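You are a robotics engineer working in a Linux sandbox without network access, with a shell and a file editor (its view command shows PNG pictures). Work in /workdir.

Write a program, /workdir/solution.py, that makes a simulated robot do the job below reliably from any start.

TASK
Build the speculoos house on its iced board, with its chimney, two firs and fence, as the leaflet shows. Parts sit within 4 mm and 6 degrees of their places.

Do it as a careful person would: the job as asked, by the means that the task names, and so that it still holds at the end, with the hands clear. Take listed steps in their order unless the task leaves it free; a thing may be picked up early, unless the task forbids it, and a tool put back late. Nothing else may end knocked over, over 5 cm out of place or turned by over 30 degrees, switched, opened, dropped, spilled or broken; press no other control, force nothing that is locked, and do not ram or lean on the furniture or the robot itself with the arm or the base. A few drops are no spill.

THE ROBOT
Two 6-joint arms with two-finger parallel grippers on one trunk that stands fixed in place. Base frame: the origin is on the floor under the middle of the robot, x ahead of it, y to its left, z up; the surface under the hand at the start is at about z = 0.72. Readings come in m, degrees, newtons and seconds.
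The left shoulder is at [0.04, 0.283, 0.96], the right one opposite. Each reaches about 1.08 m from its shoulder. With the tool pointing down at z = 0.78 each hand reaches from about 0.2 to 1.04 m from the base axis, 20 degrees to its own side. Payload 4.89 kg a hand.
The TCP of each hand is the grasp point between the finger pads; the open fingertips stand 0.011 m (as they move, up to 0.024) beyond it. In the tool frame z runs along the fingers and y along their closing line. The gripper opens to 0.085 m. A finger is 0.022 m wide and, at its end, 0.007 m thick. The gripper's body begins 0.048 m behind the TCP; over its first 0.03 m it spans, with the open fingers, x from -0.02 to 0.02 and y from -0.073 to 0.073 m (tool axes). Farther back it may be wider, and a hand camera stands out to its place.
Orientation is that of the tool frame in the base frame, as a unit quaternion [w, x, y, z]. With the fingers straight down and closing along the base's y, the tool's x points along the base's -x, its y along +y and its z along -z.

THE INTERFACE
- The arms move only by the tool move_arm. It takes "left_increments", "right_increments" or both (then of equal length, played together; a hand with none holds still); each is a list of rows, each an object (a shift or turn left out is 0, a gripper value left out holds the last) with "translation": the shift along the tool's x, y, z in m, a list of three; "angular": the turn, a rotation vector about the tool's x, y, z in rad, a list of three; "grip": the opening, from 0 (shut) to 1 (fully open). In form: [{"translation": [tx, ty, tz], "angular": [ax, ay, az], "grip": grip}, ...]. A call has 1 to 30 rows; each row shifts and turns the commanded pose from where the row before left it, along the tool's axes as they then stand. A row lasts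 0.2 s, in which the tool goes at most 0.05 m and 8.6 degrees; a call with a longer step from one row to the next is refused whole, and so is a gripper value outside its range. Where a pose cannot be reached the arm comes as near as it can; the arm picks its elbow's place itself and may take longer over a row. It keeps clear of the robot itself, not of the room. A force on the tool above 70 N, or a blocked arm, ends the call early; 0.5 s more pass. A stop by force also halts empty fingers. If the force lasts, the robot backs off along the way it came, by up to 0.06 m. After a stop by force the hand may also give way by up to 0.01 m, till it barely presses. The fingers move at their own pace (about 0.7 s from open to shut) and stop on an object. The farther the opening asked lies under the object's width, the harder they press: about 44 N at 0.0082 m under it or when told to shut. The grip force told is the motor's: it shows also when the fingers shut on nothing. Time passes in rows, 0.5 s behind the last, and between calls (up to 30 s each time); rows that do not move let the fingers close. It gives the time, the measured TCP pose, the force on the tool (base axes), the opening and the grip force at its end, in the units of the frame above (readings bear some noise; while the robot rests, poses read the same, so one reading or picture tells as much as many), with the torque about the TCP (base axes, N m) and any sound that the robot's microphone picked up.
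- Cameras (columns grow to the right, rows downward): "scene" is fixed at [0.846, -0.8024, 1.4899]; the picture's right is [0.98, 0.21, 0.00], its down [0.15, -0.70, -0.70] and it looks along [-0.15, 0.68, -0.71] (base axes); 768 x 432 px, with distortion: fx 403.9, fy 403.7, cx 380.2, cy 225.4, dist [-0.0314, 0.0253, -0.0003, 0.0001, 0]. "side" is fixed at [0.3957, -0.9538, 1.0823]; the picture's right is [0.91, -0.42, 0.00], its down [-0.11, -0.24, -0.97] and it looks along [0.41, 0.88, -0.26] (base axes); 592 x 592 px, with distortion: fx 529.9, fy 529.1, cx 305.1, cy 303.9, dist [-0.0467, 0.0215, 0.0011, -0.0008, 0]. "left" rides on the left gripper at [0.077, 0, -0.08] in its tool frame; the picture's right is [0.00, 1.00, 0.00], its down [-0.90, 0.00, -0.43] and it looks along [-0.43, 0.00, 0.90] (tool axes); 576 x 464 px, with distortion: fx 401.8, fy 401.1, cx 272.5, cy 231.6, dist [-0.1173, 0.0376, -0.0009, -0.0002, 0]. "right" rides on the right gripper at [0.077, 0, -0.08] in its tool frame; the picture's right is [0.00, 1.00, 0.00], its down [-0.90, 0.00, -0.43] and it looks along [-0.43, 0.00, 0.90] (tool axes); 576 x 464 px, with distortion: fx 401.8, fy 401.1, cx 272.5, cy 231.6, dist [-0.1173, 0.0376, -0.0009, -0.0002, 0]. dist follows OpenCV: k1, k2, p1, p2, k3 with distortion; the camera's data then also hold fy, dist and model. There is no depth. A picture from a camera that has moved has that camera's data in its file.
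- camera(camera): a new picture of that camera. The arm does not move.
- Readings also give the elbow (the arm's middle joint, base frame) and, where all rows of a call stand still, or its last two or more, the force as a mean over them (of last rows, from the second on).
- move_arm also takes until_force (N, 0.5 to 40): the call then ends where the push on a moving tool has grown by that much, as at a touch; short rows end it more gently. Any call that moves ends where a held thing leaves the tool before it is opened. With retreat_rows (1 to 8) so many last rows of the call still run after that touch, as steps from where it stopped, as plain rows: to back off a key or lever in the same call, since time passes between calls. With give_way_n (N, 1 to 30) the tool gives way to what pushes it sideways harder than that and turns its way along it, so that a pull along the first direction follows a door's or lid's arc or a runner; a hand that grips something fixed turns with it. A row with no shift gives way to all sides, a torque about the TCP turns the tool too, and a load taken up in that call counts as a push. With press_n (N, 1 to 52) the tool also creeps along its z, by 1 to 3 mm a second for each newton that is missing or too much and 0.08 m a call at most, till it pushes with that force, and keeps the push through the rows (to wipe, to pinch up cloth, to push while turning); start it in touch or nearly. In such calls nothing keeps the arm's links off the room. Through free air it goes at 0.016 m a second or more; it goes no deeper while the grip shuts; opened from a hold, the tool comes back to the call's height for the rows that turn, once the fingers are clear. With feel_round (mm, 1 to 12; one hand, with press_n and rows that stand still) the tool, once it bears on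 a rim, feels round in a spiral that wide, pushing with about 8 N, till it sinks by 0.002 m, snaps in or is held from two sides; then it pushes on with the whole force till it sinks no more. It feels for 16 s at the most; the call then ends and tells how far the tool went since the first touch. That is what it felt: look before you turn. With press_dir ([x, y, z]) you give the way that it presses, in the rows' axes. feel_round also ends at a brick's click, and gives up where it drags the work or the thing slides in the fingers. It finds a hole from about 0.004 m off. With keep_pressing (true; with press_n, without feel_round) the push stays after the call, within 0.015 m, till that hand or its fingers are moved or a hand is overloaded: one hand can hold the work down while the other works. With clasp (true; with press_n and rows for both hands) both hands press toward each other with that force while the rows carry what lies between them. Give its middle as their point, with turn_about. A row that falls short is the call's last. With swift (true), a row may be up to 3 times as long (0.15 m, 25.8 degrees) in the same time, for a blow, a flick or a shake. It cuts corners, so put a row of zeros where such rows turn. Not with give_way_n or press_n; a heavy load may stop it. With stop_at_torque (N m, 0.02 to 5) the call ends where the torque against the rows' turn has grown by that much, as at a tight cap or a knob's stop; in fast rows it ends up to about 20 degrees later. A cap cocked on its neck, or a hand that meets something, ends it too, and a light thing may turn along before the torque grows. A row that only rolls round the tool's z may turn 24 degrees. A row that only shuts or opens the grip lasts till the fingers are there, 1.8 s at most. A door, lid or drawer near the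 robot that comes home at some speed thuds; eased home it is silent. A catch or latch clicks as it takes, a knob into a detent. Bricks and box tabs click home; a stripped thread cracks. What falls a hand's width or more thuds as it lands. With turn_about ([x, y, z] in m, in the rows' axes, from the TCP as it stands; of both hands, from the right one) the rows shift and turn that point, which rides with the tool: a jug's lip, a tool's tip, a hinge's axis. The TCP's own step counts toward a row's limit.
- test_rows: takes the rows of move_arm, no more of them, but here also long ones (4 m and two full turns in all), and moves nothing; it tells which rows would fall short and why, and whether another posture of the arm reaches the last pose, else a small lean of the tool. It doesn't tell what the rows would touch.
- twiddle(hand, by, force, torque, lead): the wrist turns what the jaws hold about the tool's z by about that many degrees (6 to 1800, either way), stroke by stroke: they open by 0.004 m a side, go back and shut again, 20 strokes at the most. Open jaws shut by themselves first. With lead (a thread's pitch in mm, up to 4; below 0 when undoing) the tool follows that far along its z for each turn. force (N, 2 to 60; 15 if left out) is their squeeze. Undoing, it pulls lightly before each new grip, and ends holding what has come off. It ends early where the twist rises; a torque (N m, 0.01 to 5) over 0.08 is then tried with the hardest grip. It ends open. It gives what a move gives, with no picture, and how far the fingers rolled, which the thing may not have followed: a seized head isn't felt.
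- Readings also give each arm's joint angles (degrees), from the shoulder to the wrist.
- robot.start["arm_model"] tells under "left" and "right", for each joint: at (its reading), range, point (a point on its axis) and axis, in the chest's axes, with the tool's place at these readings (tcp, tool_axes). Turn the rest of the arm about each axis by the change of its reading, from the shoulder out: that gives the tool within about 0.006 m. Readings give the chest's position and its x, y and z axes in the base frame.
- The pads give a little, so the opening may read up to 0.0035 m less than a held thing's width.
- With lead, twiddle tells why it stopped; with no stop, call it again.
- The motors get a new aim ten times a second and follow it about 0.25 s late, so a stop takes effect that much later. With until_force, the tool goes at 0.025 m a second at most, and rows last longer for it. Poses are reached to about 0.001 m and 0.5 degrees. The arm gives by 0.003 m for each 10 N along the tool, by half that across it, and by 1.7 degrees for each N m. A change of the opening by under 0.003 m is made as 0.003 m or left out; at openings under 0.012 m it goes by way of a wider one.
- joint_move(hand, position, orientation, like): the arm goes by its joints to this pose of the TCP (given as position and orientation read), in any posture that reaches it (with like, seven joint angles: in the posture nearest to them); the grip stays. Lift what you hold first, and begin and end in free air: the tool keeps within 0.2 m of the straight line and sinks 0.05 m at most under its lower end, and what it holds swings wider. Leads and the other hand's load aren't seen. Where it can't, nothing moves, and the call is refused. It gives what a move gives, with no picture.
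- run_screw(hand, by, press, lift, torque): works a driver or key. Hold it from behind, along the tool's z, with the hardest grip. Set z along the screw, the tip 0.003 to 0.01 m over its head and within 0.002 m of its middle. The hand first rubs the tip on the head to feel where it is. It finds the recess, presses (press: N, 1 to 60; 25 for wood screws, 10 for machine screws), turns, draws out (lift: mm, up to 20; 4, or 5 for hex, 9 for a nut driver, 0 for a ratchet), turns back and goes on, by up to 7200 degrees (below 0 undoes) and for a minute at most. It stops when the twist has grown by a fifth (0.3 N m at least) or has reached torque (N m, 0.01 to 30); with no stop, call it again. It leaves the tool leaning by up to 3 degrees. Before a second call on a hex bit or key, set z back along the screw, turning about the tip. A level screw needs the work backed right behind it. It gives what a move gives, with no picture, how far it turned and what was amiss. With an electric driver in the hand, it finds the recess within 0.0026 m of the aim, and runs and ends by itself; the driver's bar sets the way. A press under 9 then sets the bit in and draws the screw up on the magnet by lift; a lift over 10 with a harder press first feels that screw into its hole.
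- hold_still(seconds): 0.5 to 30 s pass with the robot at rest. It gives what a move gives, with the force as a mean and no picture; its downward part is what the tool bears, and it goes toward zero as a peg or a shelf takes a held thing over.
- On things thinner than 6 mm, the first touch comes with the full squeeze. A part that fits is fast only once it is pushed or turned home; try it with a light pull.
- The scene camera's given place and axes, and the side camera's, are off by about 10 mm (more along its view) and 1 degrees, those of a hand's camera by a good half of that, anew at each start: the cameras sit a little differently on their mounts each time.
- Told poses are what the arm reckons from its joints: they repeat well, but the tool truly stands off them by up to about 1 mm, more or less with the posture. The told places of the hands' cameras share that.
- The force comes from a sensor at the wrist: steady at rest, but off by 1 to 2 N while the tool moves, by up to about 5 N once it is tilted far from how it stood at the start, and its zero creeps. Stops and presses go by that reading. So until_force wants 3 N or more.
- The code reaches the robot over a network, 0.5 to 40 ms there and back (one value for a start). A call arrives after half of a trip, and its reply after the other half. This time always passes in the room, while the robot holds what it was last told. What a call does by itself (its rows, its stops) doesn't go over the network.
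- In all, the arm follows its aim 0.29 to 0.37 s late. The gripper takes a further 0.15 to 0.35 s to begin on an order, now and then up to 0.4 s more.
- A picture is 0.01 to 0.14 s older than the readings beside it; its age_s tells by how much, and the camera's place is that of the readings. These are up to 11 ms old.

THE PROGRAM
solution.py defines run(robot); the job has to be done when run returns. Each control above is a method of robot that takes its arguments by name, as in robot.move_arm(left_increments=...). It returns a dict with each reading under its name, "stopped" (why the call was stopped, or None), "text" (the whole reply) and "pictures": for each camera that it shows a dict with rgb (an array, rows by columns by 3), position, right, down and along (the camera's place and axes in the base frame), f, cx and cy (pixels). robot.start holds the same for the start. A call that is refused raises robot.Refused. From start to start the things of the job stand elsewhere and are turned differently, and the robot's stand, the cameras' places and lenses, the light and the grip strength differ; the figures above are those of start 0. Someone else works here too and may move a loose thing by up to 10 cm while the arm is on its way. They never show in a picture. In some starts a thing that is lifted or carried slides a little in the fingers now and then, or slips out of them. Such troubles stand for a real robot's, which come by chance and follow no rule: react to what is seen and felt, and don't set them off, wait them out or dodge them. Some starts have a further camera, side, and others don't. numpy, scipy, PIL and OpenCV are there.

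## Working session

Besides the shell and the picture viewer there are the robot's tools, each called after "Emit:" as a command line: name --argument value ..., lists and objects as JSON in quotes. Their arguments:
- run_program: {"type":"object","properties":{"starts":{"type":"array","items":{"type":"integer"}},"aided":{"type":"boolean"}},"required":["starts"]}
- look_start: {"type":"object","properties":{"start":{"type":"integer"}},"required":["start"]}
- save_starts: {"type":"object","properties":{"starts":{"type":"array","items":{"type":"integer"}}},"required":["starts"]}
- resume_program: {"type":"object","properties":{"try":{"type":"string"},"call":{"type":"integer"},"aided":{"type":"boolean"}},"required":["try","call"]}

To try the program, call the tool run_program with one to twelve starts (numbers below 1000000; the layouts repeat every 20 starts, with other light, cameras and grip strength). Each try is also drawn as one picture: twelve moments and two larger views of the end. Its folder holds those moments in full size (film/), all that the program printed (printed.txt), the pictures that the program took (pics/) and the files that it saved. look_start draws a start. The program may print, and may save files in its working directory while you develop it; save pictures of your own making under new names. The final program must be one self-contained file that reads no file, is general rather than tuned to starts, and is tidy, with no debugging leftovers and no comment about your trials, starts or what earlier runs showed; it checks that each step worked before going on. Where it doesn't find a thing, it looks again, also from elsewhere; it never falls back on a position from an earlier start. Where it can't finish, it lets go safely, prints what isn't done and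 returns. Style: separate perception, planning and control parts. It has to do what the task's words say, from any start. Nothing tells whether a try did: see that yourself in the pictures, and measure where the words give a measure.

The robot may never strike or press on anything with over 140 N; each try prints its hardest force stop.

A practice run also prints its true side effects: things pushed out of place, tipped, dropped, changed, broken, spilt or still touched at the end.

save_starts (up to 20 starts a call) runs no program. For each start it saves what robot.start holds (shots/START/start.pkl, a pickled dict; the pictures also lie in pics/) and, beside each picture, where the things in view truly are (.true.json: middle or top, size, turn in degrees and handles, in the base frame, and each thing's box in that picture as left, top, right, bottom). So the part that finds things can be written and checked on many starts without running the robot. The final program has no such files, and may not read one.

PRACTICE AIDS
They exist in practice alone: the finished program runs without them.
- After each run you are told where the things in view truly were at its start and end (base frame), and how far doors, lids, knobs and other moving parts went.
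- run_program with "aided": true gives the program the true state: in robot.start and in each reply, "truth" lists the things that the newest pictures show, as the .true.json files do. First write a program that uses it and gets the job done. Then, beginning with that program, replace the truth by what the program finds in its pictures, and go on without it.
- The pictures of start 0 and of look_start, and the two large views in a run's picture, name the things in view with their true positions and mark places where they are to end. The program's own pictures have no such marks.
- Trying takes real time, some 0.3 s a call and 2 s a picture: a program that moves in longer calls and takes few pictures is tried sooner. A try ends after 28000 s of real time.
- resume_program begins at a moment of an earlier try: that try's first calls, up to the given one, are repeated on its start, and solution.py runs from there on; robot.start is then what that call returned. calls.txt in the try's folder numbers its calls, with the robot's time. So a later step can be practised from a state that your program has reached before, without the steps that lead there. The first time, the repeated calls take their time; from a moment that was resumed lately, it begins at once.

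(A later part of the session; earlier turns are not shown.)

```bash
cd /workdir; python3 -c "
import json,glob,pickle
for s in range(7,20):
    d=pickle.load(open(f'shots/{s}/start.pkl','rb'))
    print('==',s,list(d['pictures']),d['left_position'],d['right_position'], d['pictures']['left']['f'],d['pictures']['right']['f'], d['pictures']['scene']['position'])
    T={}
    for f in glob.glob(f'shots/{s}/pics/*.true.json'):
        for t in json.load(open(f))['things']:
            if 'size' not in t: 
                print('  ??',f[-20:],t); continue
            T[(t['name'],tuple(t['centre']))]=t
    for k in sorted(T):
        t=T[k]
        if t['name'] not in ('biscuit fence','biscuit side wall','window gable','forked fir half','pointed fir half'): print('  ',t['name'],t['centre'],t['yaw'],t['tilt'])
"
```

```text
== 7 ['scene', 'right', 'left', 'side'] [0.6317, 0.4038, 1.002] [0.533, -0.172, 1.0639] 401.8 401.8 [ 0.4953 -0.6641  1.4304]
  ?? s/000_side.true.json {'name': 'yellow t-shirt', 'centre': [0.811, 0.605, 0.755], 'corners': [[0.89, 0.653, 0.722], [0.719, 0.667, 0.734], [0.729, 0.547, 0.729], [0.894, 0.523, 0.73]], 'top_z': 0.84, 'own_corners': [[0.724, 0.584, 0.729], [0.805, 0.569, 0.722], [0.889, 0.534, 0.721], [0.77, 0.689, 0.727]], 'lies_open': 0.21, 'neck': [0.896, 0.64, 0.731], 'box': [191, 260, 258, 307]}
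  ?? /000_scene.true.json {'name': 'yellow t-shirt', 'centre': [0.811, 0.605, 0.755], 'corners': [[0.89, 0.653, 0.722], [0.719, 0.667, 0.734], [0.729, 0.547, 0.729], [0.894, 0.523, 0.73]], 'top_z': 0.84, 'own_corners': [[0.724, 0.584, 0.729], [0.805, 0.569, 0.722], [0.889, 0.534, 0.721], [0.77, 0.689, 0.727]], 'lies_open': 0.21, 'neck': [0.896, 0.64, 0.731], 'box': [274, 94, 336, 147]}
  ?? /000_right.true.json {'name': 'yellow t-shirt', 'centre': [0.811, 0.605, 0.755], 'corners': [[0.89, 0.653, 0.722], [0.719, 0.667, 0.734], [0.729, 0.547, 0.729], [0.894, 0.523, 0.73]], 'top_z': 0.84, 'own_corners': [[0.724, 0.584, 0.729], [0.805, 0.569, 0.722], [0.889, 0.534, 0.721], [0.77, 0.689, 0.727]], 'lies_open': 0.21, 'neck': [0.896, 0.64, 0.731]}
  ?? s/000_left.true.json {'name': 'yellow t-shirt', 'centre': [0.811, 0.605, 0.755], 'corners': [[0.89, 0.653, 0.722], [0.719, 0.667, 0.734], [0.729, 0.547, 0.729], [0.894, 0.523, 0.73]], 'top_z': 0.84, 'own_corners': [[0.724, 0.584, 0.729], [0.805, 0.569, 0.722], [0.889, 0.534, 0.721], [0.77, 0.689, 0.727]], 'lies_open': 0.21, 'neck': [0.896, 0.64, 0.731], 'box': [378, 225, 558, 389]}
   biscuit chimney [0.739, -0.192, 0.751] 26.0 0
   biscuit roof half [0.755, -0.302, 0.741] -93.0 0
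   biscuit roof half [0.885, -0.309, 0.741] -93.0 0
   biscuit wall rack [0.822, 0.35, 0.731] -90.0 0
   door gable [0.877, 0.35, 0.791] -90.0 0
   iced cake board [0.753, 0.065, 0.731] -83.0 0
== 8 ['scene', 'right', 'left', 'side'] [0.5385, 0.1552, 1.0117] [0.6008, -0.4254, 0.9753] 401.8 401.8 [ 1.4345 -0.1426  1.8669]
  ?? s/000_side.true.json {'name': 'red napkin', 'centre': [0.648, -0.622, 0.736], 'corners': [[0.749, -0.645, 0.723], [0.676, -0.547, 0.745], [0.563, -0.566, 0.722], [0.631, -0.761, 0.716]], 'top_z': 0.778, 'own_corners': [[0.632, -0.558, 0.722], [0.589, -0.654, 0.74], [0.631, -0.761, 0.716], [0.744, -0.6, 0.721]], 'lies_open': 0.32, 'box': [382, 440, 561, 574]}
  ?? /000_scene.true.json {'name': 'red napkin', 'centre': [0.648, -0.622, 0.736], 'corners': [[0.749, -0.645, 0.723], [0.676, -0.547, 0.745], [0.563, -0.566, 0.722], [0.631, -0.761, 0.716]], 'top_z': 0.778, 'own_corners': [[0.632, -0.558, 0.722], [0.589, -0.654, 0.74], [0.631, -0.761, 0.716], [0.744, -0.6, 0.721]], 'lies_open': 0.32, 'box': [103, 246, 199, 320]}
  ?? /000_right.true.json {'name': 'red napkin', 'centre': [0.648, -0.622, 0.736], 'corners': [[0.749, -0.645, 0.723], [0.676, -0.547, 0.745], [0.563, -0.566, 0.722], [0.631, -0.761, 0.716]], 'top_z': 0.778, 'own_corners': [[0.632, -0.558, 0.722], [0.589, -0.654, 0.74], [0.631, -0.761, 0.716], [0.744, -0.6, 0.721]], 'lies_open': 0.32, 'box': [-41, 96, 145, 302]}
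  ?? s/000_left.true.json {'name': 'red napkin', 'centre': [0.648, -0.622, 0.736], 'corners': [[0.749, -0.645, 0.723], [0.676, -0.547, 0.745], [0.563, -0.566, 0.722], [0.631, -0.761, 0.716]], 'top_z': 0.778, 'own_corners': [[0.632, -0.558, 0.722], [0.589, -0.654, 0.74], [0.631, -0.761, 0.716], [0.744, -0.6, 0.721]], 'lies_open': 0.32}
   biscuit chimney [0.573, -0.312, 0.751] 145.0 0
   biscuit roof half [0.602, -0.47, 0.741] -82.0 0
   biscuit roof half [0.79, -0.453, 0.741] -15.0 0
   biscuit roof rack [0.673, -0.394, 0.731] -88.0 0
   door gable [0.724, 0.188, 0.791] -91.0 0
   iced cake board [0.681, -0.099, 0.731] -90.0 0
== 9 ['scene', 'right', 'left', 'side'] [0.6418, 0.3448, 1.0128] [0.5559, -0.2746, 1.0657] 401.8 401.8 [1.3383 0.0865 1.4804]
  ?? s/000_side.true.json {'name': 'yellow t-shirt', 'centre': [0.761, 0.555, 0.755], 'corners': [[0.84, 0.603, 0.722], [0.669, 0.617, 0.734], [0.679, 0.497, 0.729], [0.844, 0.473, 0.73]], 'top_z': 0.84, 'own_corners': [[0.674, 0.534, 0.729], [0.755, 0.519, 0.722], [0.839, 0.484, 0.721], [0.72, 0.639, 0.727]], 'lies_open': 0.21, 'neck': [0.846, 0.59, 0.731], 'box': [153, 260, 230, 310]}
  ?? /000_scene.true.json {'name': 'yellow t-shirt', 'centre': [0.761, 0.555, 0.755], 'corners': [[0.84, 0.603, 0.722], [0.669, 0.617, 0.734], [0.679, 0.497, 0.729], [0.844, 0.473, 0.73]], 'top_z': 0.84, 'own_corners': [[0.674, 0.534, 0.729], [0.755, 0.519, 0.722], [0.839, 0.484, 0.721], [0.72, 0.639, 0.727]], 'lies_open': 0.21, 'neck': [0.846, 0.59, 0.731], 'box': [687, 269, 781, 383]}
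  ?? /000_right.true.json {'name': 'yellow t-shirt', 'centre': [0.761, 0.555, 0.755], 'corners': [[0.84, 0.603, 0.722], [0.669, 0.617, 0.734], [0.679, 0.497, 0.729], [0.844, 0.473, 0.73]], 'top_z': 0.84, 'own_corners': [[0.674, 0.534, 0.729], [0.755, 0.519, 0.722], [0.839, 0.484, 0.721], [0.72, 0.639, 0.727]], 'lies_open': 0.21, 'neck': [0.846, 0.59, 0.731]}
  ?? s/000_left.true.json {'name': 'yellow t-shirt', 'centre': [0.761, 0.555, 0.755], 'corners': [[0.84, 0.603, 0.722], [0.669, 0.617, 0.734], [0.679, 0.497, 0.729], [0.844, 0.473, 0.73]], 'top_z': 0.84, 'own_corners': [[0.674, 0.534, 0.729], [0.755, 0.519, 0.722], [0.839, 0.484, 0.721], [0.72, 0.639, 0.727]], 'lies_open': 0.21, 'neck': [0.846, 0.59, 0.731], 'box': [387, 165, 580, 353]}
   biscuit chimney [0.669, -0.24, 0.751] -90.0 0
   biscuit roof half [0.627, -0.367, 0.74] 118.0 6
   biscuit roof half [0.837, -0.345, 0.741] -90.0 0
   biscuit wall rack [0.771, 0.291, 0.731] -94.0 0
   door gable [0.825, 0.287, 0.791] -94.0 0
   iced cake board [0.789, -0.002, 0.731] -88.0 0
== 10 ['scene', 'right', 'left', 'side'] [0.5538, 0.249, 1.0268] [0.5682, -0.2232, 1.0331] 401.8 401.8 [0.0268 0.5905 1.4254]
   biscuit chimney [0.583, -0.175, 0.751] -22.0 0
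   biscuit roof half [0.524, -0.324, 0.74] -79.0 7
   biscuit roof half [0.769, -0.305, 0.741] -164.0 0
   biscuit roof rack [0.672, -0.245, 0.731] -90.0 0
   biscuit wall rack [0.666, 0.364, 0.731] -91.0 0
   door gable [0.721, 0.362, 0.791] -91.0 0
   iced cake board [0.631, 0.056, 0.731] 89.0 0
== 11 ['scene', 'right', 'left', 'side'] [0.5441, 0.1335, 1.0405] [0.6216, -0.4267, 0.9826] 401.8 401.8 [0.5504 0.6636 1.3333]
  ?? s/000_side.true.json {'name': 'red napkin', 'centre': [0.748, -0.622, 0.736], 'corners': [[0.849, -0.645, 0.723], [0.776, -0.546, 0.745], [0.663, -0.566, 0.722], [0.731, -0.761, 0.716]], 'top_z': 0.778, 'own_corners': [[0.732, -0.558, 0.722], [0.69, -0.654, 0.74], [0.731, -0.761, 0.716], [0.844, -0.6, 0.721]], 'lies_open': 0.32, 'box': [510, 386, 614, 468]}
  ?? /000_scene.true.json {'name': 'red napkin', 'centre': [0.748, -0.622, 0.736], 'corners': [[0.849, -0.645, 0.723], [0.776, -0.546, 0.745], [0.663, -0.566, 0.722], [0.731, -0.761, 0.716]], 'top_z': 0.778, 'own_corners': [[0.732, -0.558, 0.722], [0.69, -0.654, 0.74], [0.731, -0.761, 0.716], [0.844, -0.6, 0.721]], 'lies_open': 0.32, 'box': [363, 119, 428, 151]}
  ?? /000_right.true.json {'name': 'red napkin', 'centre': [0.748, -0.622, 0.736], 'corners': [[0.849, -0.645, 0.723], [0.776, -0.546, 0.745], [0.663, -0.566, 0.722], [0.731, -0.761, 0.716]], 'top_z': 0.778, 'own_corners': [[0.732, -0.558, 0.722], [0.69, -0.654, 0.74], [0.731, -0.761, 0.716], [0.844, -0.6, 0.721]], 'lies_open': 0.32, 'box': [-41, 181, 157, 340]}
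  ?? s/000_left.true.json {'name': 'red napkin', 'centre': [0.748, -0.622, 0.736], 'corners': [[0.849, -0.645, 0.723], [0.776, -0.546, 0.745], [0.663, -0.566, 0.722], [0.731, -0.761, 0.716]], 'top_z': 0.778, 'own_corners': [[0.732, -0.558, 0.722], [0.69, -0.654, 0.74], [0.731, -0.761, 0.716], [0.844, -0.6, 0.721]], 'lies_open': 0.32}
   biscuit chimney [0.657, -0.306, 0.751] -113.0 0
   biscuit roof half [0.603, -0.451, 0.739] 121.0 5
   biscuit roof half [0.753, -0.484, 0.741] 96.0 0
   biscuit roof rack [0.772, -0.395, 0.731] -90.0 0
   door gable [0.823, 0.222, 0.791] -85.0 0
   iced cake board [0.783, -0.089, 0.731] -99.0 0
== 12 ['scene', 'right', 'left', 'side'] [0.6895, 0.1834, 0.9782] [0.7063, -0.3668, 0.9919] 401.8 401.8 [0.9666 0.4326 1.6397]
   biscuit chimney [0.626, -0.254, 0.751] 20.0 0
   biscuit roof half [0.668, -0.42, 0.741] 110.0 0
   biscuit roof half [0.859, -0.413, 0.741] 96.0 8
   biscuit roof rack [0.72, -0.345, 0.731] -90.0 0
   biscuit wall rack [0.725, 0.274, 0.731] -86.0 0
   door gable [0.779, 0.279, 0.791] -86.0 0
   iced cake board [0.757, -0.048, 0.731] -92.0 0
== 13 ['scene', 'right', 'left', 'side'] [0.5215, 0.2047, 1.0484] [0.7241, -0.3518, 0.9641] 401.8 401.8 [ 0.1286 -0.6543  1.3412]
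  ?? s/000_side.true.json {'name': 'red napkin', 'centre': [0.648, -0.522, 0.736], 'corners': [[0.749, -0.545, 0.723], [0.676, -0.446, 0.745], [0.563, -0.466, 0.722], [0.631, -0.661, 0.716]], 'top_z': 0.778, 'own_corners': [[0.632, -0.458, 0.722], [0.59, -0.554, 0.74], [0.631, -0.661, 0.716], [0.744, -0.5, 0.721]], 'lies_open': 0.32, 'box': [308, 228, 386, 259]}
  ?? /000_scene.true.json {'name': 'red napkin', 'centre': [0.648, -0.522, 0.736], 'corners': [[0.749, -0.545, 0.723], [0.676, -0.446, 0.745], [0.563, -0.466, 0.722], [0.631, -0.661, 0.716]], 'top_z': 0.778, 'own_corners': [[0.632, -0.458, 0.722], [0.59, -0.554, 0.74], [0.631, -0.661, 0.716], [0.744, -0.5, 0.721]], 'lies_open': 0.32, 'box': [507, 320, 679, 449]}
  ?? /000_right.true.json {'name': 'red napkin', 'centre': [0.648, -0.522, 0.736], 'corners': [[0.749, -0.545, 0.723], [0.676, -0.446, 0.745], [0.563, -0.466, 0.722], [0.631, -0.661, 0.716]], 'top_z': 0.778, 'own_corners': [[0.632, -0.458, 0.722], [0.59, -0.554, 0.74], [0.631, -0.661, 0.716], [0.744, -0.5, 0.721]], 'lies_open': 0.32, 'box': [-41, -22, 145, 190]}
  ?? s/000_left.true.json {'name': 'red napkin', 'centre': [0.648, -0.522, 0.736], 'corners': [[0.749, -0.545, 0.723], [0.676, -0.446, 0.745], [0.563, -0.466, 0.722], [0.631, -0.661, 0.716]], 'top_z': 0.778, 'own_corners': [[0.632, -0.458, 0.722], [0.59, -0.554, 0.74], [0.631, -0.661, 0.716], [0.744, -0.5, 0.721]], 'lies_open': 0.32}
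   biscuit chimney [0.553, -0.208, 0.751] 70.0 0
   biscuit roof half [0.514, -0.364, 0.739] -29.0 5
   biscuit roof half [0.742, -0.339, 0.741] -86.0 0
   biscuit roof rack [0.673, -0.294, 0.731] -86.0 0
   door gable [0.725, 0.304, 0.791] -94.0 0
   iced cake board [0.678, 0.013, 0.731] -94.0 0
== 14 ['scene', 'right', 'left', 'side'] [0.6448, 0.0553, 1.0087] [0.5175, -0.3876, 1.0565] 401.8 401.8 [-0.1517 -1.4445  1.7318]
   biscuit chimney [0.543, -0.371, 0.751] -41.0 0
   biscuit roof half [0.56, -0.514, 0.741] -101.0 0
   biscuit roof half [0.789, -0.515, 0.741] 110.0 0
   biscuit roof rack [0.669, -0.451, 0.731] -90.0 0
   biscuit wall rack [0.675, 0.111, 0.731] -87.0 0
   door gable [0.73, 0.114, 0.791] -87.0 0
   iced cake board [0.592, -0.133, 0.731] 2.0 0
== 15 ['scene', 'right', 'left', 'side'] [0.5208, 0.2069, 1.0487] [0.5357, -0.3186, 0.9741] 401.8 401.8 [1.1487 0.3241 1.3949]
   biscuit chimney [0.549, -0.299, 0.751] -58.0 0
   biscuit roof half [0.544, -0.431, 0.741] 81.0 0
   biscuit roof half [0.737, -0.395, 0.741] -90.0 0
   biscuit roof rack [0.672, -0.345, 0.731] -90.0 0
   biscuit wall rack [0.67, 0.199, 0.731] -87.0 0
   door gable [0.725, 0.201, 0.791] -87.0 0
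   iced cake board [0.632, -0.066, 0.731] 165.0 0
== 16 ['scene', 'right', 'left', 'side'] [0.515, 0.2211, 1.0557] [0.5993, -0.1603, 1.0302] 401.8 401.8 [ 0.5694 -0.7135  1.4221]
   biscuit chimney [0.716, -0.172, 0.751] -92.0 0
   biscuit roof half [0.653, -0.288, 0.739] -103.0 6
   biscuit roof half [0.907, -0.304, 0.741] -14.0 0
   biscuit roof rack [0.817, -0.23, 0.731] -92.0 0
   door gable [0.875, 0.351, 0.791] -82.0 0
   iced cake board [0.751, 0.04, 0.731] 177.0 0
== 17 ['scene', 'right', 'left', 'side'] [0.6579, 0.2068, 1.0079] [0.6019, -0.3636, 1.0487] 401.8 401.8 [0.8824 0.6351 1.444 ]
  ?? s/000_side.true.json {'name': 'yellow t-shirt', 'centre': [0.811, 0.455, 0.755], 'corners': [[0.89, 0.503, 0.722], [0.719, 0.517, 0.734], [0.729, 0.397, 0.729], [0.894, 0.373, 0.73]], 'top_z': 0.84, 'own_corners': [[0.724, 0.434, 0.729], [0.805, 0.419, 0.722], [0.889, 0.384, 0.721], [0.77, 0.539, 0.727]], 'lies_open': 0.21, 'neck': [0.896, 0.49, 0.731], 'box': [127, 233, 205, 286]}
  ?? /000_scene.true.json {'name': 'yellow t-shirt', 'centre': [0.811, 0.455, 0.755], 'corners': [[0.89, 0.503, 0.722], [0.719, 0.517, 0.734], [0.729, 0.397, 0.729], [0.894, 0.373, 0.73]], 'top_z': 0.84, 'own_corners': [[0.724, 0.434, 0.729], [0.805, 0.419, 0.722], [0.889, 0.384, 0.721], [0.77, 0.539, 0.727]], 'lies_open': 0.21, 'neck': [0.896, 0.49, 0.731]}
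  ?? /000_right.true.json {'name': 'yellow t-shirt', 'centre': [0.811, 0.455, 0.755], 'corners': [[0.89, 0.503, 0.722], [0.719, 0.517, 0.734], [0.729, 0.397, 0.729], [0.894, 0.373, 0.73]], 'top_z': 0.84, 'own_corners': [[0.724, 0.434, 0.729], [0.805, 0.419, 0.722], [0.889, 0.384, 0.721], [0.77, 0.539, 0.727]], 'lies_open': 0.21, 'neck': [0.896, 0.49, 0.731]}
  ?? s/000_left.true.json {'name': 'yellow t-shirt', 'centre': [0.811, 0.455, 0.755], 'corners': [[0.89, 0.503, 0.722], [0.719, 0.517, 0.734], [0.729, 0.397, 0.729], [0.894, 0.373, 0.73]], 'top_z': 0.84, 'own_corners': [[0.724, 0.434, 0.729], [0.805, 0.419, 0.722], [0.889, 0.384, 0.721], [0.77, 0.539, 0.727]], 'lies_open': 0.21, 'neck': [0.896, 0.49, 0.731], 'box': [417, 203, 586, 380]}
   biscuit chimney [0.729, -0.325, 0.751] 41.0 0
   biscuit roof half [0.7, -0.456, 0.741] 105.0 0
   biscuit roof half [0.961, -0.496, 0.741] 178.0 11
   biscuit wall rack [0.822, 0.2, 0.731] -90.0 0
   door gable [0.877, 0.2, 0.791] -90.0 0
   iced cake board [0.846, -0.08, 0.731] -87.0 0
== 18 ['scene', 'right', 'left', 'side'] [0.6768, 0.3674, 0.9745] [0.6554, -0.3113, 1.0249] 401.8 401.8 [0.2669 0.4459 1.6317]
  ?? s/000_side.true.json {'name': 'yellow t-shirt', 'centre': [0.661, 0.555, 0.755], 'corners': [[0.74, 0.603, 0.722], [0.569, 0.617, 0.734], [0.579, 0.497, 0.729], [0.744, 0.473, 0.73]], 'top_z': 0.84, 'own_corners': [[0.574, 0.534, 0.729], [0.655, 0.519, 0.722], [0.739, 0.484, 0.721], [0.62, 0.639, 0.727]], 'lies_open': 0.21, 'neck': [0.746, 0.59, 0.731], 'box': [182, 249, 252, 307]}
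  ?? /000_scene.true.json {'name': 'yellow t-shirt', 'centre': [0.661, 0.555, 0.755], 'corners': [[0.74, 0.603, 0.722], [0.569, 0.617, 0.734], [0.579, 0.497, 0.729], [0.744, 0.473, 0.73]], 'top_z': 0.84, 'own_corners': [[0.574, 0.534, 0.729], [0.655, 0.519, 0.722], [0.739, 0.484, 0.721], [0.62, 0.639, 0.727]], 'lies_open': 0.21, 'neck': [0.746, 0.59, 0.731], 'box': [113, 424, 142, 452]}
  ?? /000_right.true.json {'name': 'yellow t-shirt', 'centre': [0.661, 0.555, 0.755], 'corners': [[0.74, 0.603, 0.722], [0.569, 0.617, 0.734], [0.579, 0.497, 0.729], [0.744, 0.473, 0.73]], 'top_z': 0.84, 'own_corners': [[0.574, 0.534, 0.729], [0.655, 0.519, 0.722], [0.739, 0.484, 0.721], [0.62, 0.639, 0.727]], 'lies_open': 0.21, 'neck': [0.746, 0.59, 0.731]}
  ?? s/000_left.true.json {'name': 'yellow t-shirt', 'centre': [0.661, 0.555, 0.755], 'corners': [[0.74, 0.603, 0.722], [0.569, 0.617, 0.734], [0.579, 0.497, 0.729], [0.744, 0.473, 0.73]], 'top_z': 0.84, 'own_corners': [[0.574, 0.534, 0.729], [0.655, 0.519, 0.722], [0.739, 0.484, 0.721], [0.62, 0.639, 0.727]], 'lies_open': 0.21, 'neck': [0.746, 0.59, 0.731], 'box': [376, 0, 586, 227]}
   biscuit chimney [0.435, -0.289, 0.742] -30.0 0
   biscuit roof half [0.607, -0.345, 0.741] -90.0 0
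   biscuit roof half [0.737, -0.345, 0.741] -90.0 0
   biscuit wall rack [0.665, 0.313, 0.731] -88.0 0
   door gable [0.719, 0.315, 0.791] -88.0 0
   iced cake board [0.701, 0.014, 0.731] -91.0 0
== 19 ['scene', 'right', 'left', 'side'] [0.6891, 0.296, 1.0319] [0.5712, -0.2545, 0.9769] 401.8 401.8 [0.2372 0.6637 1.4242]
   biscuit chimney [0.565, -0.227, 0.751] -93.0 0
   biscuit roof half [0.586, -0.357, 0.741] -107.0 0
   biscuit roof half [0.797, -0.362, 0.741] 101.0 0
   biscuit roof rack [0.665, -0.286, 0.731] -93.0 0
   biscuit wall rack [0.672, 0.3, 0.731] -90.0 0
   door gable [0.727, 0.3, 0.791] -90.0 0
   iced cake board [0.706, 0.029, 0.731] -90.0 0
```

View /workdir/v/scenes6.png

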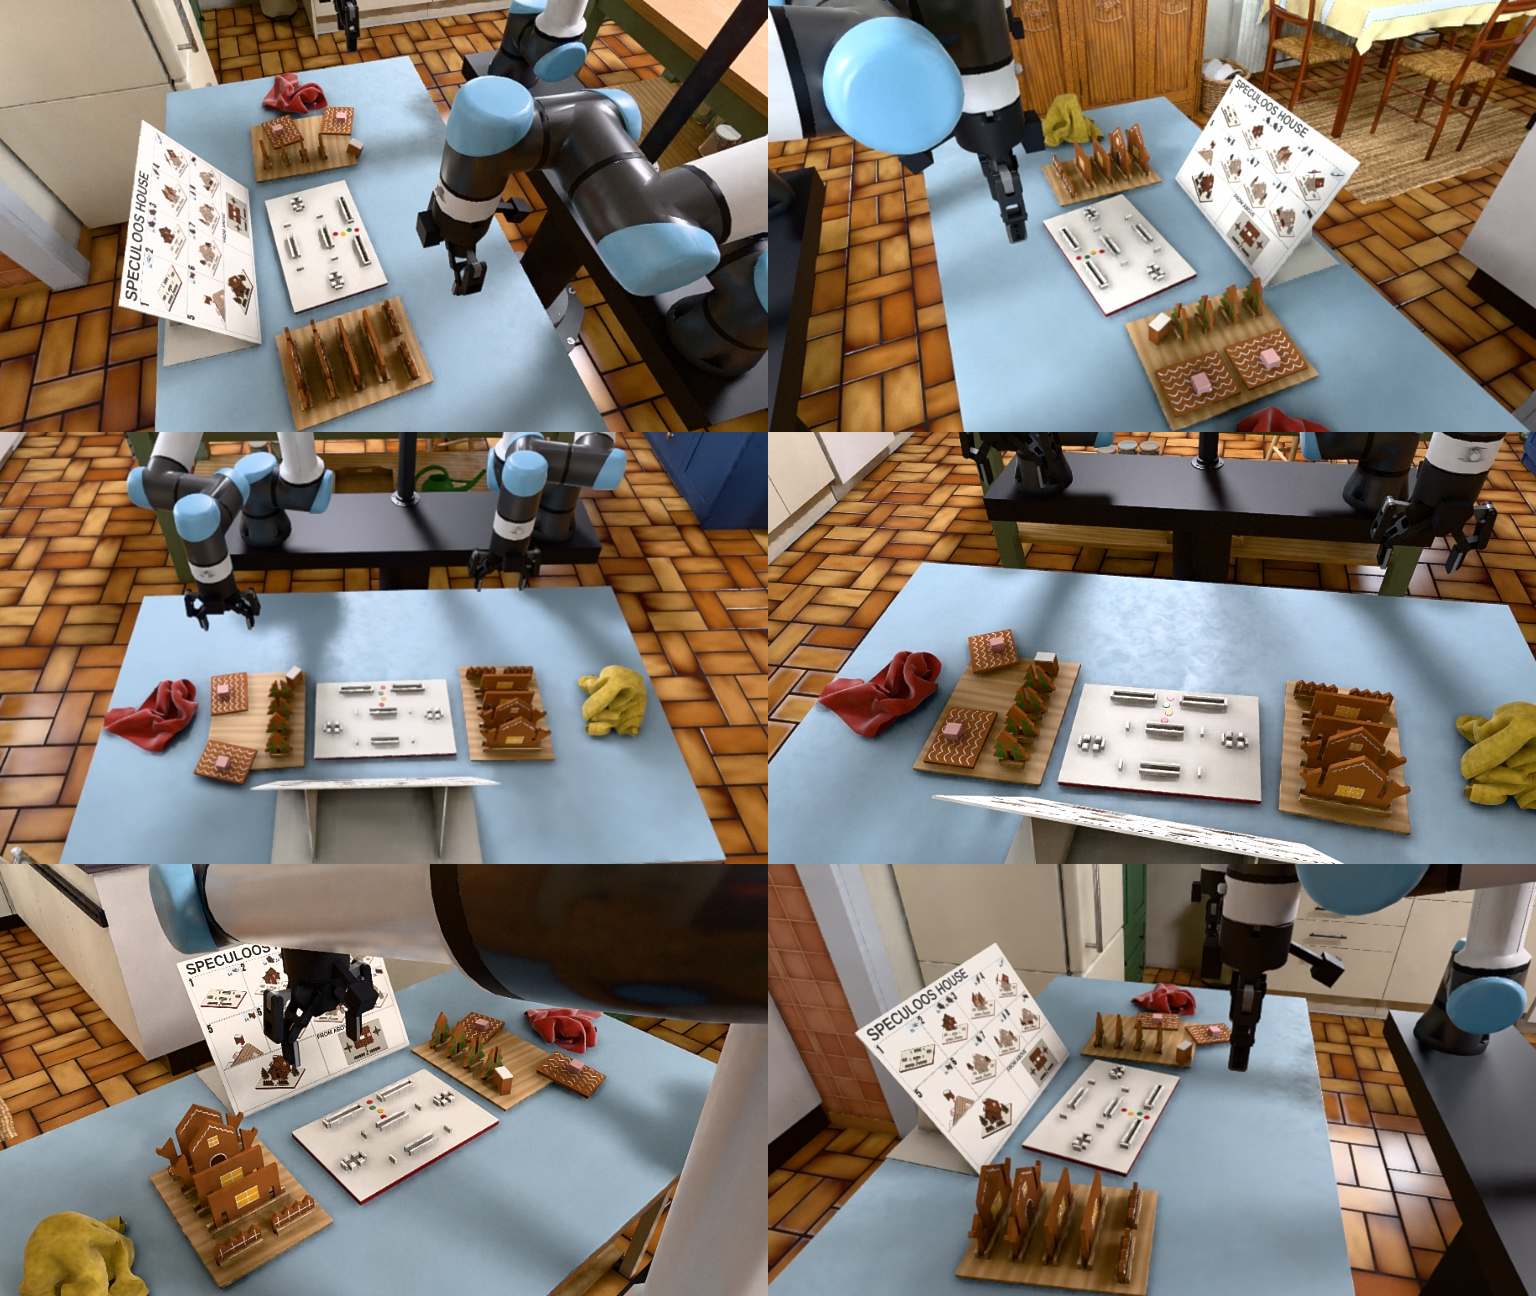

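View /workdir/v/scenes12.png

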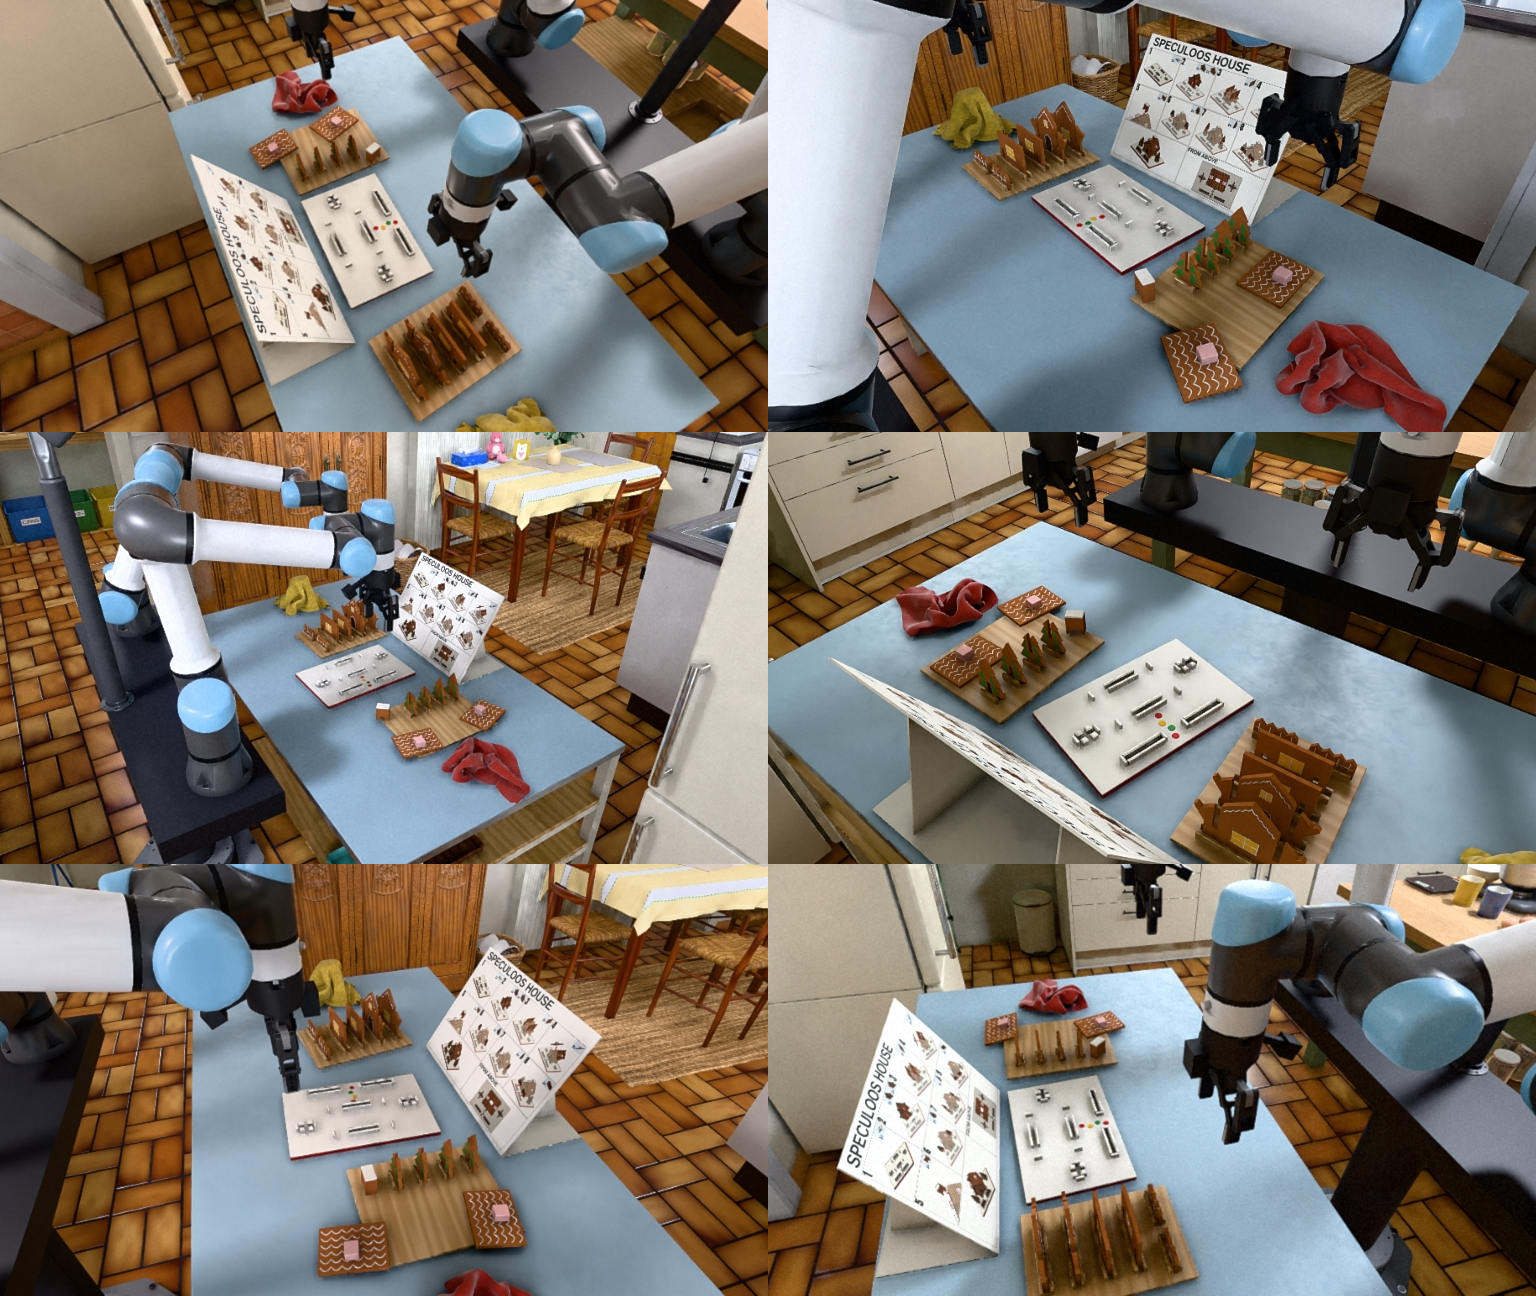

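```bash
cd /workdir
cat > tools.py <<'EOF'
import numpy as np, cv2, json, pickle
from PIL import Image
def loadcam(png):
    d=json.load(open(png[:-4]+'.json'))
    for k in ('position','right','down','along','dist'): d[k]=np.array(d[k],float)
    d['rgb']=np.array(Image.open(png).convert('RGB'))
    return d
def K(c): return np.array([[c['f'],0,c['cx']],[0,c['fy'],c['cy']],[0,0,1.]])
def Rm(c): return np.array([c['right'],c['down'],c['along']]).T
def ray(c,uv):
    p=cv2.undistortPoints(np.array(uv,float).reshape(-1,1,2),K(c),c['dist']).reshape(-1,2)
    d=np.c_[p,np.ones(len(p))]@Rm(c).T
    return d/np.linalg.norm(d,axis=1)[:,None]
def onz(c,uv,z):
    d=ray(c,uv); t=(z-c['position'][2])/d[:,2]
    return c['position']+d*t[:,None]
def proj(c,P):
    q=(np.asarray(P,float).reshape(-1,3)-c['position'])@Rm(c)
    return cv2.projectPoints(q,np.zeros(3),np.zeros(3),K(c),c['dist'])[0].reshape(-1,2)
def tri(obs):
    A=np.zeros((3,3));b=np.zeros(3)
    for c,uv in obs:
        d=ray(c,uv)[0];M=np.eye(3)-np.outer(d,d);A+=M;b+=M@c['position']
    return np.linalg.solve(A,b)
EOF
python3 -c "
from tools import *
a=loadcam('shots/0/pics/000_scene.png');b=loadcam('shots/0/pics/000_side.png')
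print(tri([(a,(558,131)),(b,(375,202))]),tri([(a,(577,258)),(b,(500,217))]),onz(a,(464,320),.72),onz(b,(322,320),.72))
"
```

```text
[1.06968449 0.08644623 0.98484391] [ 1.06175629 -0.31124247  0.99011117] [[ 0.92734745 -0.3086816   0.72      ]] [[0.93584121 0.1194192  0.72      ]]
```

```bash
cd /workdir; cat > xlib.py <<'EOF'
import numpy as np, pickle
from scipy.spatial.transform import Rotation as Rot
DOWN=np.array([[-1,0,0],[0,1,0],[0,0,-1.]])
CAMP=np.array([0.077,0,-0.08])
CAMR=np.array([[0,1,0],[-0.9026,0,-0.4305],[-0.4305,0,0.9026]]).T
def rz(d): return Rot.from_euler('z',d,degrees=True).as_matrix()
def ry(d): return Rot.from_euler('y',d,degrees=True).as_matrix()
def rx(d): return Rot.from_euler('x',d,degrees=True).as_matrix()
def q2R(q): return Rot.from_quat([q[1],q[2],q[3],q[0]]).as_matrix()
class X:
    def __init__(s,robot):
        s.r=robot; s.last=robot.start
        s.cmd={h:(np.array(s.last[h+'_position']),q2R(s.last[h+'_orientation'])) for h in('left','right')}
    def pose(s,h): return np.array(s.last[h+'_position']),q2R(s.last[h+'_orientation'])
    def move(s,h,p,R=None,grip=None,step=0.04,ang=8,**kw):
        p0,R0=s.pose(h)
        if R is None: R=R0
        p=np.array(p,float)
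        rv=Rot.from_matrix(R0.T@R).as_rotvec()
        n=int(max(1,np.ceil(np.linalg.norm(p-p0)/step),np.ceil(np.degrees(np.linalg.norm(rv))/ang)))
        rows=[]
        for i in range(n):
            Ri=R0@Rot.from_rotvec(rv*i/n).as_matrix()
            row={'translation':(Ri.T@(p-p0)/n).tolist(),'angular':(rv/n).tolist()}
            if grip is not None: row['grip']=grip
            rows.append(row)
        for i in range(0,n,30):
            s.last=s.r.move_arm(**{h+'_increments':rows[i:i+30]},**kw)
            if s.last['stopped']: print('stopped',s.last['stopped']); break
        p1,R1=s.pose(h)
        print(h,'t',s.last['time_s'],'err mm',np.round((p1-p)*1000,1),'deg',round(np.degrees(Rot.from_matrix(R1.T@R).magnitude()),2),'F',s.last[h+'_contact_force'],'w',s.last[h+'_gripper_width'],s.last[h+'_gripper_force'],'pics',list(s.last.get('pictures',{})))
        return s.last
    def look(s,h,target,dist,yaw=0,pitch=0):
        R=rz(yaw)@ry(-pitch)@DOWN
        along=R@CAMR[:,2]
        p=np.array(target)-along*dist-R@CAMP
        s.move(h,p,R)
        return s.r.camera(camera=h)
EOF
cat > body.py <<'EOF'
def run(robot):
    x=X(robot)
    x.move('left',[0.6,0.3,1.05])
    up=np.array([0.465,0,0.885]); b=np.array([0.925,-0.11,0.72])
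    x.move('right',[0.7,-0.15,1.05],ry(-36.7)@DOWN)
    r=x.look('right',b+up*0.16,0.34,0,36.7)
    print(r['text']); print({k:(v if k!='pictures' else list(v)) for k,v in r.items() if k!='text'})
    for v in (0.215,0.135,0.06):
        for y in (0.14,0.047,-0.047,-0.14):
            x.look('right',b+up*v+[0,y,0],0.16,0,36.7 if v>0.1 else 20)
    print(x.last['text'])
EOF
cat xlib.py body.py > solution.py
```

```text
(no output)
```

Emit:
run_program --starts '[0]' --aided true

```text
start 0: the program ran to its end; ended at 23 s after 28 calls; force stops 0; side effects: none; picture: runs/002_start0/film.png
truly, at the start (base frame, m): iced cake board middle [0.696, -0.039, 0.731], turned 90.0 degrees; door gable middle [0.83, 0.261, 0.791], turned -88.0 degrees; window gable middle [0.88, 0.263, 0.791], turned -88.0 degrees; biscuit side wall middle [0.78, 0.259, 0.767], turned -88.0 degrees; biscuit fence middle [0.673, 0.301, 0.749], turned -88.0 degrees; biscuit roof half middle [0.707, -0.395, 0.741], turned -90.0 degrees; forked fir half middle [0.772, -0.29, 0.766], turned -90.0 degrees; pointed fir half middle [0.872, -0.29, 0.773], turned -90.0 degrees; biscuit side wall middle [0.73, 0.257, 0.767], turned -88.0 degrees; biscuit fence middle [0.677, 0.209, 0.749], turned -88.0 degrees; biscuit roof half middle [0.894, -0.41, 0.741], turned -34.0 degrees; forked fir half middle [0.722, -0.29, 0.766], turned -90.0 degrees; pointed fir half middle [0.822, -0.29, 0.773], turned -90.0 degrees; biscuit chimney middle [0.609, -0.392, 0.742], turned -52.0 degrees; biscuit wall rack middle [0.775, 0.259, 0.731], turned -88.0 degrees; biscuit roof rack middle [0.772, -0.345, 0.731], turned -90.0 degrees
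truly, at the end (base frame, m): iced cake board middle [0.696, -0.039, 0.731], turned 90.0 degrees; door gable middle [0.83, 0.261, 0.791], turned -88.0 degrees; window gable middle [0.88, 0.263, 0.791], turned -88.0 degrees; biscuit side wall middle [0.78, 0.259, 0.767], turned -88.0 degrees; biscuit fence middle [0.673, 0.301, 0.749], turned -88.0 degrees; biscuit roof half middle [0.707, -0.395, 0.741], turned -90.0 degrees; forked fir half middle [0.772, -0.29, 0.766], turned -90.0 degrees; pointed fir half middle [0.872, -0.29, 0.773], turned -90.0 degrees; biscuit side wall middle [0.73, 0.257, 0.767], turned -88.0 degrees; biscuit fence middle [0.677, 0.209, 0.749], turned -88.0 degrees; biscuit roof half middle [0.894, -0.41, 0.741], turned -34.0 degrees; forked fir half middle [0.722, -0.29, 0.766], turned -90.0 degrees; pointed fir half middle [0.822, -0.29, 0.773], turned -90.0 degrees; biscuit chimney middle [0.609, -0.392, 0.742], turned -52.0 degrees; speculoos house leaflet middle [1.031, -0.084, 0.853], turned -91.0 degrees; biscuit roof rack middle [0.772, -0.345, 0.731], turned -90.0 degrees
 'foot_top_z': [0.729, 0.803]}, {'name': 'pointed fir half', 'centre': [0.822, -0.29, 0.773], 'size': [0.064, 0.007, 0.088], 'yaw': -90.0, 'tilt': 0, 'foot_top_z': [0.729, 0.817]}, {'name': 'biscuit chimney', 'centre': [0.609, -0.392, 0.742], 'size': [0.036, 0.022, 0.044], 'yaw': -52.0, 'tilt': 0, 'foot_top_z': [0.72, 0.764]}, {'name': 'speculoos house leaflet', 'centre': [1.031, -0.084, 0.853], 'size': [0.42, 0.193, 0.265], 'yaw': -91.0, 'tilt': 0, 'foot_top_z': [0.72, 0.985]}, {'name': 'biscuit roof rack', 'centre': [0.772, -0.345, 0.731], 'size': [0.22, 0.27, 0.023], 'yaw': -90.0, 'tilt': 0, 'foot_top_z': [0.72, 0.743]}], 'pictures': ['right']}
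right t 6.7 err mm [-8.9 -6.9  0.9] deg 0.18 F [-1.8, -1.7, 1.9] w 0.0853 0.0 pics []
right t 7.9 err mm [ 0.1 -0.5  0.5] deg 0.42 F [-2.3, -1.6, 2.3] w 0.0853 0.2 pics []
right t 9.2 err mm [ 0.2  0.8 -0.3] deg 0.41 F [-2.0, -1.4, 2.2] w 0.0853 0.0 pics []
right t 10.4 err mm [ 0.  -0.4  0.5] deg 0.48 F [-2.2, -1.1, 1.5] w 0.0853 0.0 pics []
right t 12.6 err mm [-0.8 -0.2 -1.8] deg 0.34 F [-2.3, -1.9, 1.8] w 0.0853 0.1 pics []
right t 13.8 err mm [ 0.2 -0.4 -0.7] deg 0.14 F [-1.7, -1.6, 2.7] w 0.0853 0.0 pics []
right t 15.1 err mm [ 0.3  0.3 -0.1] deg 0.46 F [-2.0, -1.5, 1.9] w 0.0853 0.0 pics []
right t 16.3 err mm [ 0.2 -0.1  0. ] deg 0.41 F [-2.0, -1.6, 2.3] w 0.0853 0.0 pics []
right t 18.8 err mm [-0.9  0.5 -1.7] deg 0.39 F [-1.0, -1.1, 0.6] w 0.0853 0.1 pics []
right t 20.0 err mm [ 0.7 -0.3  1.1] deg 0.4 F [-1.5, -0.6, 0.6] w 0.0853 0.0 pics []
right t 21.3 err mm [ 0.5 -0.7 -0.4] deg 0.15 F [-0.9, -0.9, 0.5] w 0.0853 0.1 pics []
right t 22.6 err mm [-0.1  0.4  0.2] deg 0.32 F [-0.9, -0.3, 1.4] w 0.0853 0.1 pics []
time_s: 22.6
left_position: [0.5998, 0.2999, 1.0496]
left_orientation: [0.0, 0.0, 1.0, 0.0]
left_contact_force: [-0.4, 0.4, 0.0]
left_moment: [-0.05, -0.06, 0.0]
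left_gripper_width: 0.0853
left_gripper_force: 0.3
left_joint angles: [-1.5, 7.4, 0.0, 95.8, 103.2, 90.0, -1.5]
left_elbow: [0.1152, 0.4139, 1.3811]
right_position: [0.9384, -0.2496, 0.8366]
right_orientation: [0.176, -0.001, 0.984, -0.001]
right_contact_force: [-0.9, -0.3, 1.4]
right_moment: [0.05, -0.03, 0.01]
right_gripper_width: 0.0853
right_gripper_force: 0.1
right_joint angles: [2.6, 56.2, 0.0, 59.1, 135.6, 91.0, 2.4]
right_elbow: [0.4131, -0.3971, 1.1961]
right joints allow a turn about the tool's z of: [170.0, -170.0]
chest position: [-0.0001, 0.0, 0.9601]
chest axes: [[1.0, -0.0001, 0.0], [0.0001, 1.0, 0.0], [0.0, 0.0, 1.0]]
```

```bash
cd /workdir; ls runs/002_start0 runs/002_start0/pics | head -80; head -8 runs/002_start0/printed.txt | cut -c1-300; cat runs/002_start0/calls.txt | head -5 | cut -c1-200
```

```text
runs/002_start0:
calls.txt
film
film.png
pics
printed.txt
solution.py

runs/002_start0/pics:
000_left.json
000_left.png
000_right.json
000_right.png
000_scene.json
000_scene.png
000_side.json
000_side.png
004_right.json
004_right.png
007_right.json
007_right.png
009_right.json
009_right.png
011_right.json
011_right.png
013_right.json
013_right.png
016_right.json
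016_right.png
018_right.json
018_right.png
020_right.json
020_right.png
022_right.json
022_right.png
025_right.json
025_right.png
027_right.json
027_right.png
029_right.json
029_right.png
031_right.json
031_right.png
left t 1.5 err mm [-0.2  0.4  0.1] deg 0.23 F [0.2, -0.4, 0.3] w 0.0853 0.2 pics []
right t 3.3 err mm [-0.3  0.1 -0.5] deg 0.27 F [-1.9, -1.5, 1.8] w 0.0853 0.0 pics []
right t 4.7 err mm [0.1 0.6 1. ] deg 0.27 F [-2.6, -1.9, 1.8] w 0.0853 0.0 pics []
taken
{'stopped': None, 'taken': '', 'truth': [{'name': 'iced cake board', 'centre': [0.696, -0.039, 0.731], 'size': [0.32, 0.21, 0.023], 'yaw': 90.0, 'tilt': 0, 'foot_top_z': [0.72, 0.743]}, {'name': 'door gable', 'centre': [0.83, 0.261, 0.791], 'size': [0.153, 0.007, 0.124], 'yaw': -88.0, 'tilt': 0, 'fo
right t 6.7 err mm [-8.9 -6.9  0.9] deg 0.18 F [-1.8, -1.7, 1.9] w 0.0853 0.0 pics []
right t 7.9 err mm [ 0.1 -0.5  0.5] deg 0.42 F [-2.3, -1.6, 2.3] w 0.0853 0.2 pics []
right t 9.2 err mm [ 0.2  0.8 -0.3] deg 0.41 F [-2.0, -1.4, 2.2] w 0.0853 0.0 pics []
1 1.5 s move_arm
2 3.3 s move_arm
3 4.7 s move_arm
4 4.7 s camera
5 6.7 s move_arm
```

View /workdir/runs/002_start0/pics/004_right.png

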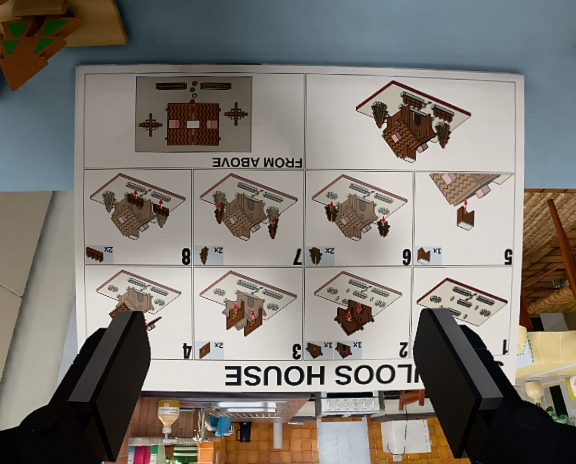

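```bash
cd /workdir; cat > mont.py <<'EOF'
import sys
from PIL import Image
out,cols,scale=sys.argv[1],int(sys.argv[2]),float(sys.argv[3])
ims=[Image.open(f).convert('RGB') for f in sys.argv[4:]]
ims=[i.resize((int(i.size[0]*scale),int(i.size[1]*scale)),Image.LANCZOS) for i in ims]
W=max(i.size[0] for i in ims);H=max(i.size[1] for i in ims)
o=Image.new('RGB',(W*cols,H*((len(ims)+cols-1)//cols)))
for k,i in enumerate(ims): o.paste(i,((k%cols)*W,(k//cols)*H))
o.save(out)
EOF
P=runs/002_start0/pics; python3 mont.py v/l1.png 2 1.3 $P/00{7,9}_right.png $P/01{1,3}_right.png;  python3 mont.py v/l2.png 2 1.3 $P/01{6,8}_right.png $P/02{0,2}_right.png; python3 mont.py v/l3.png 2 1.3 $P/02{5,7,9}_right.png $P/031_right.png
```

```text
(no output)
```

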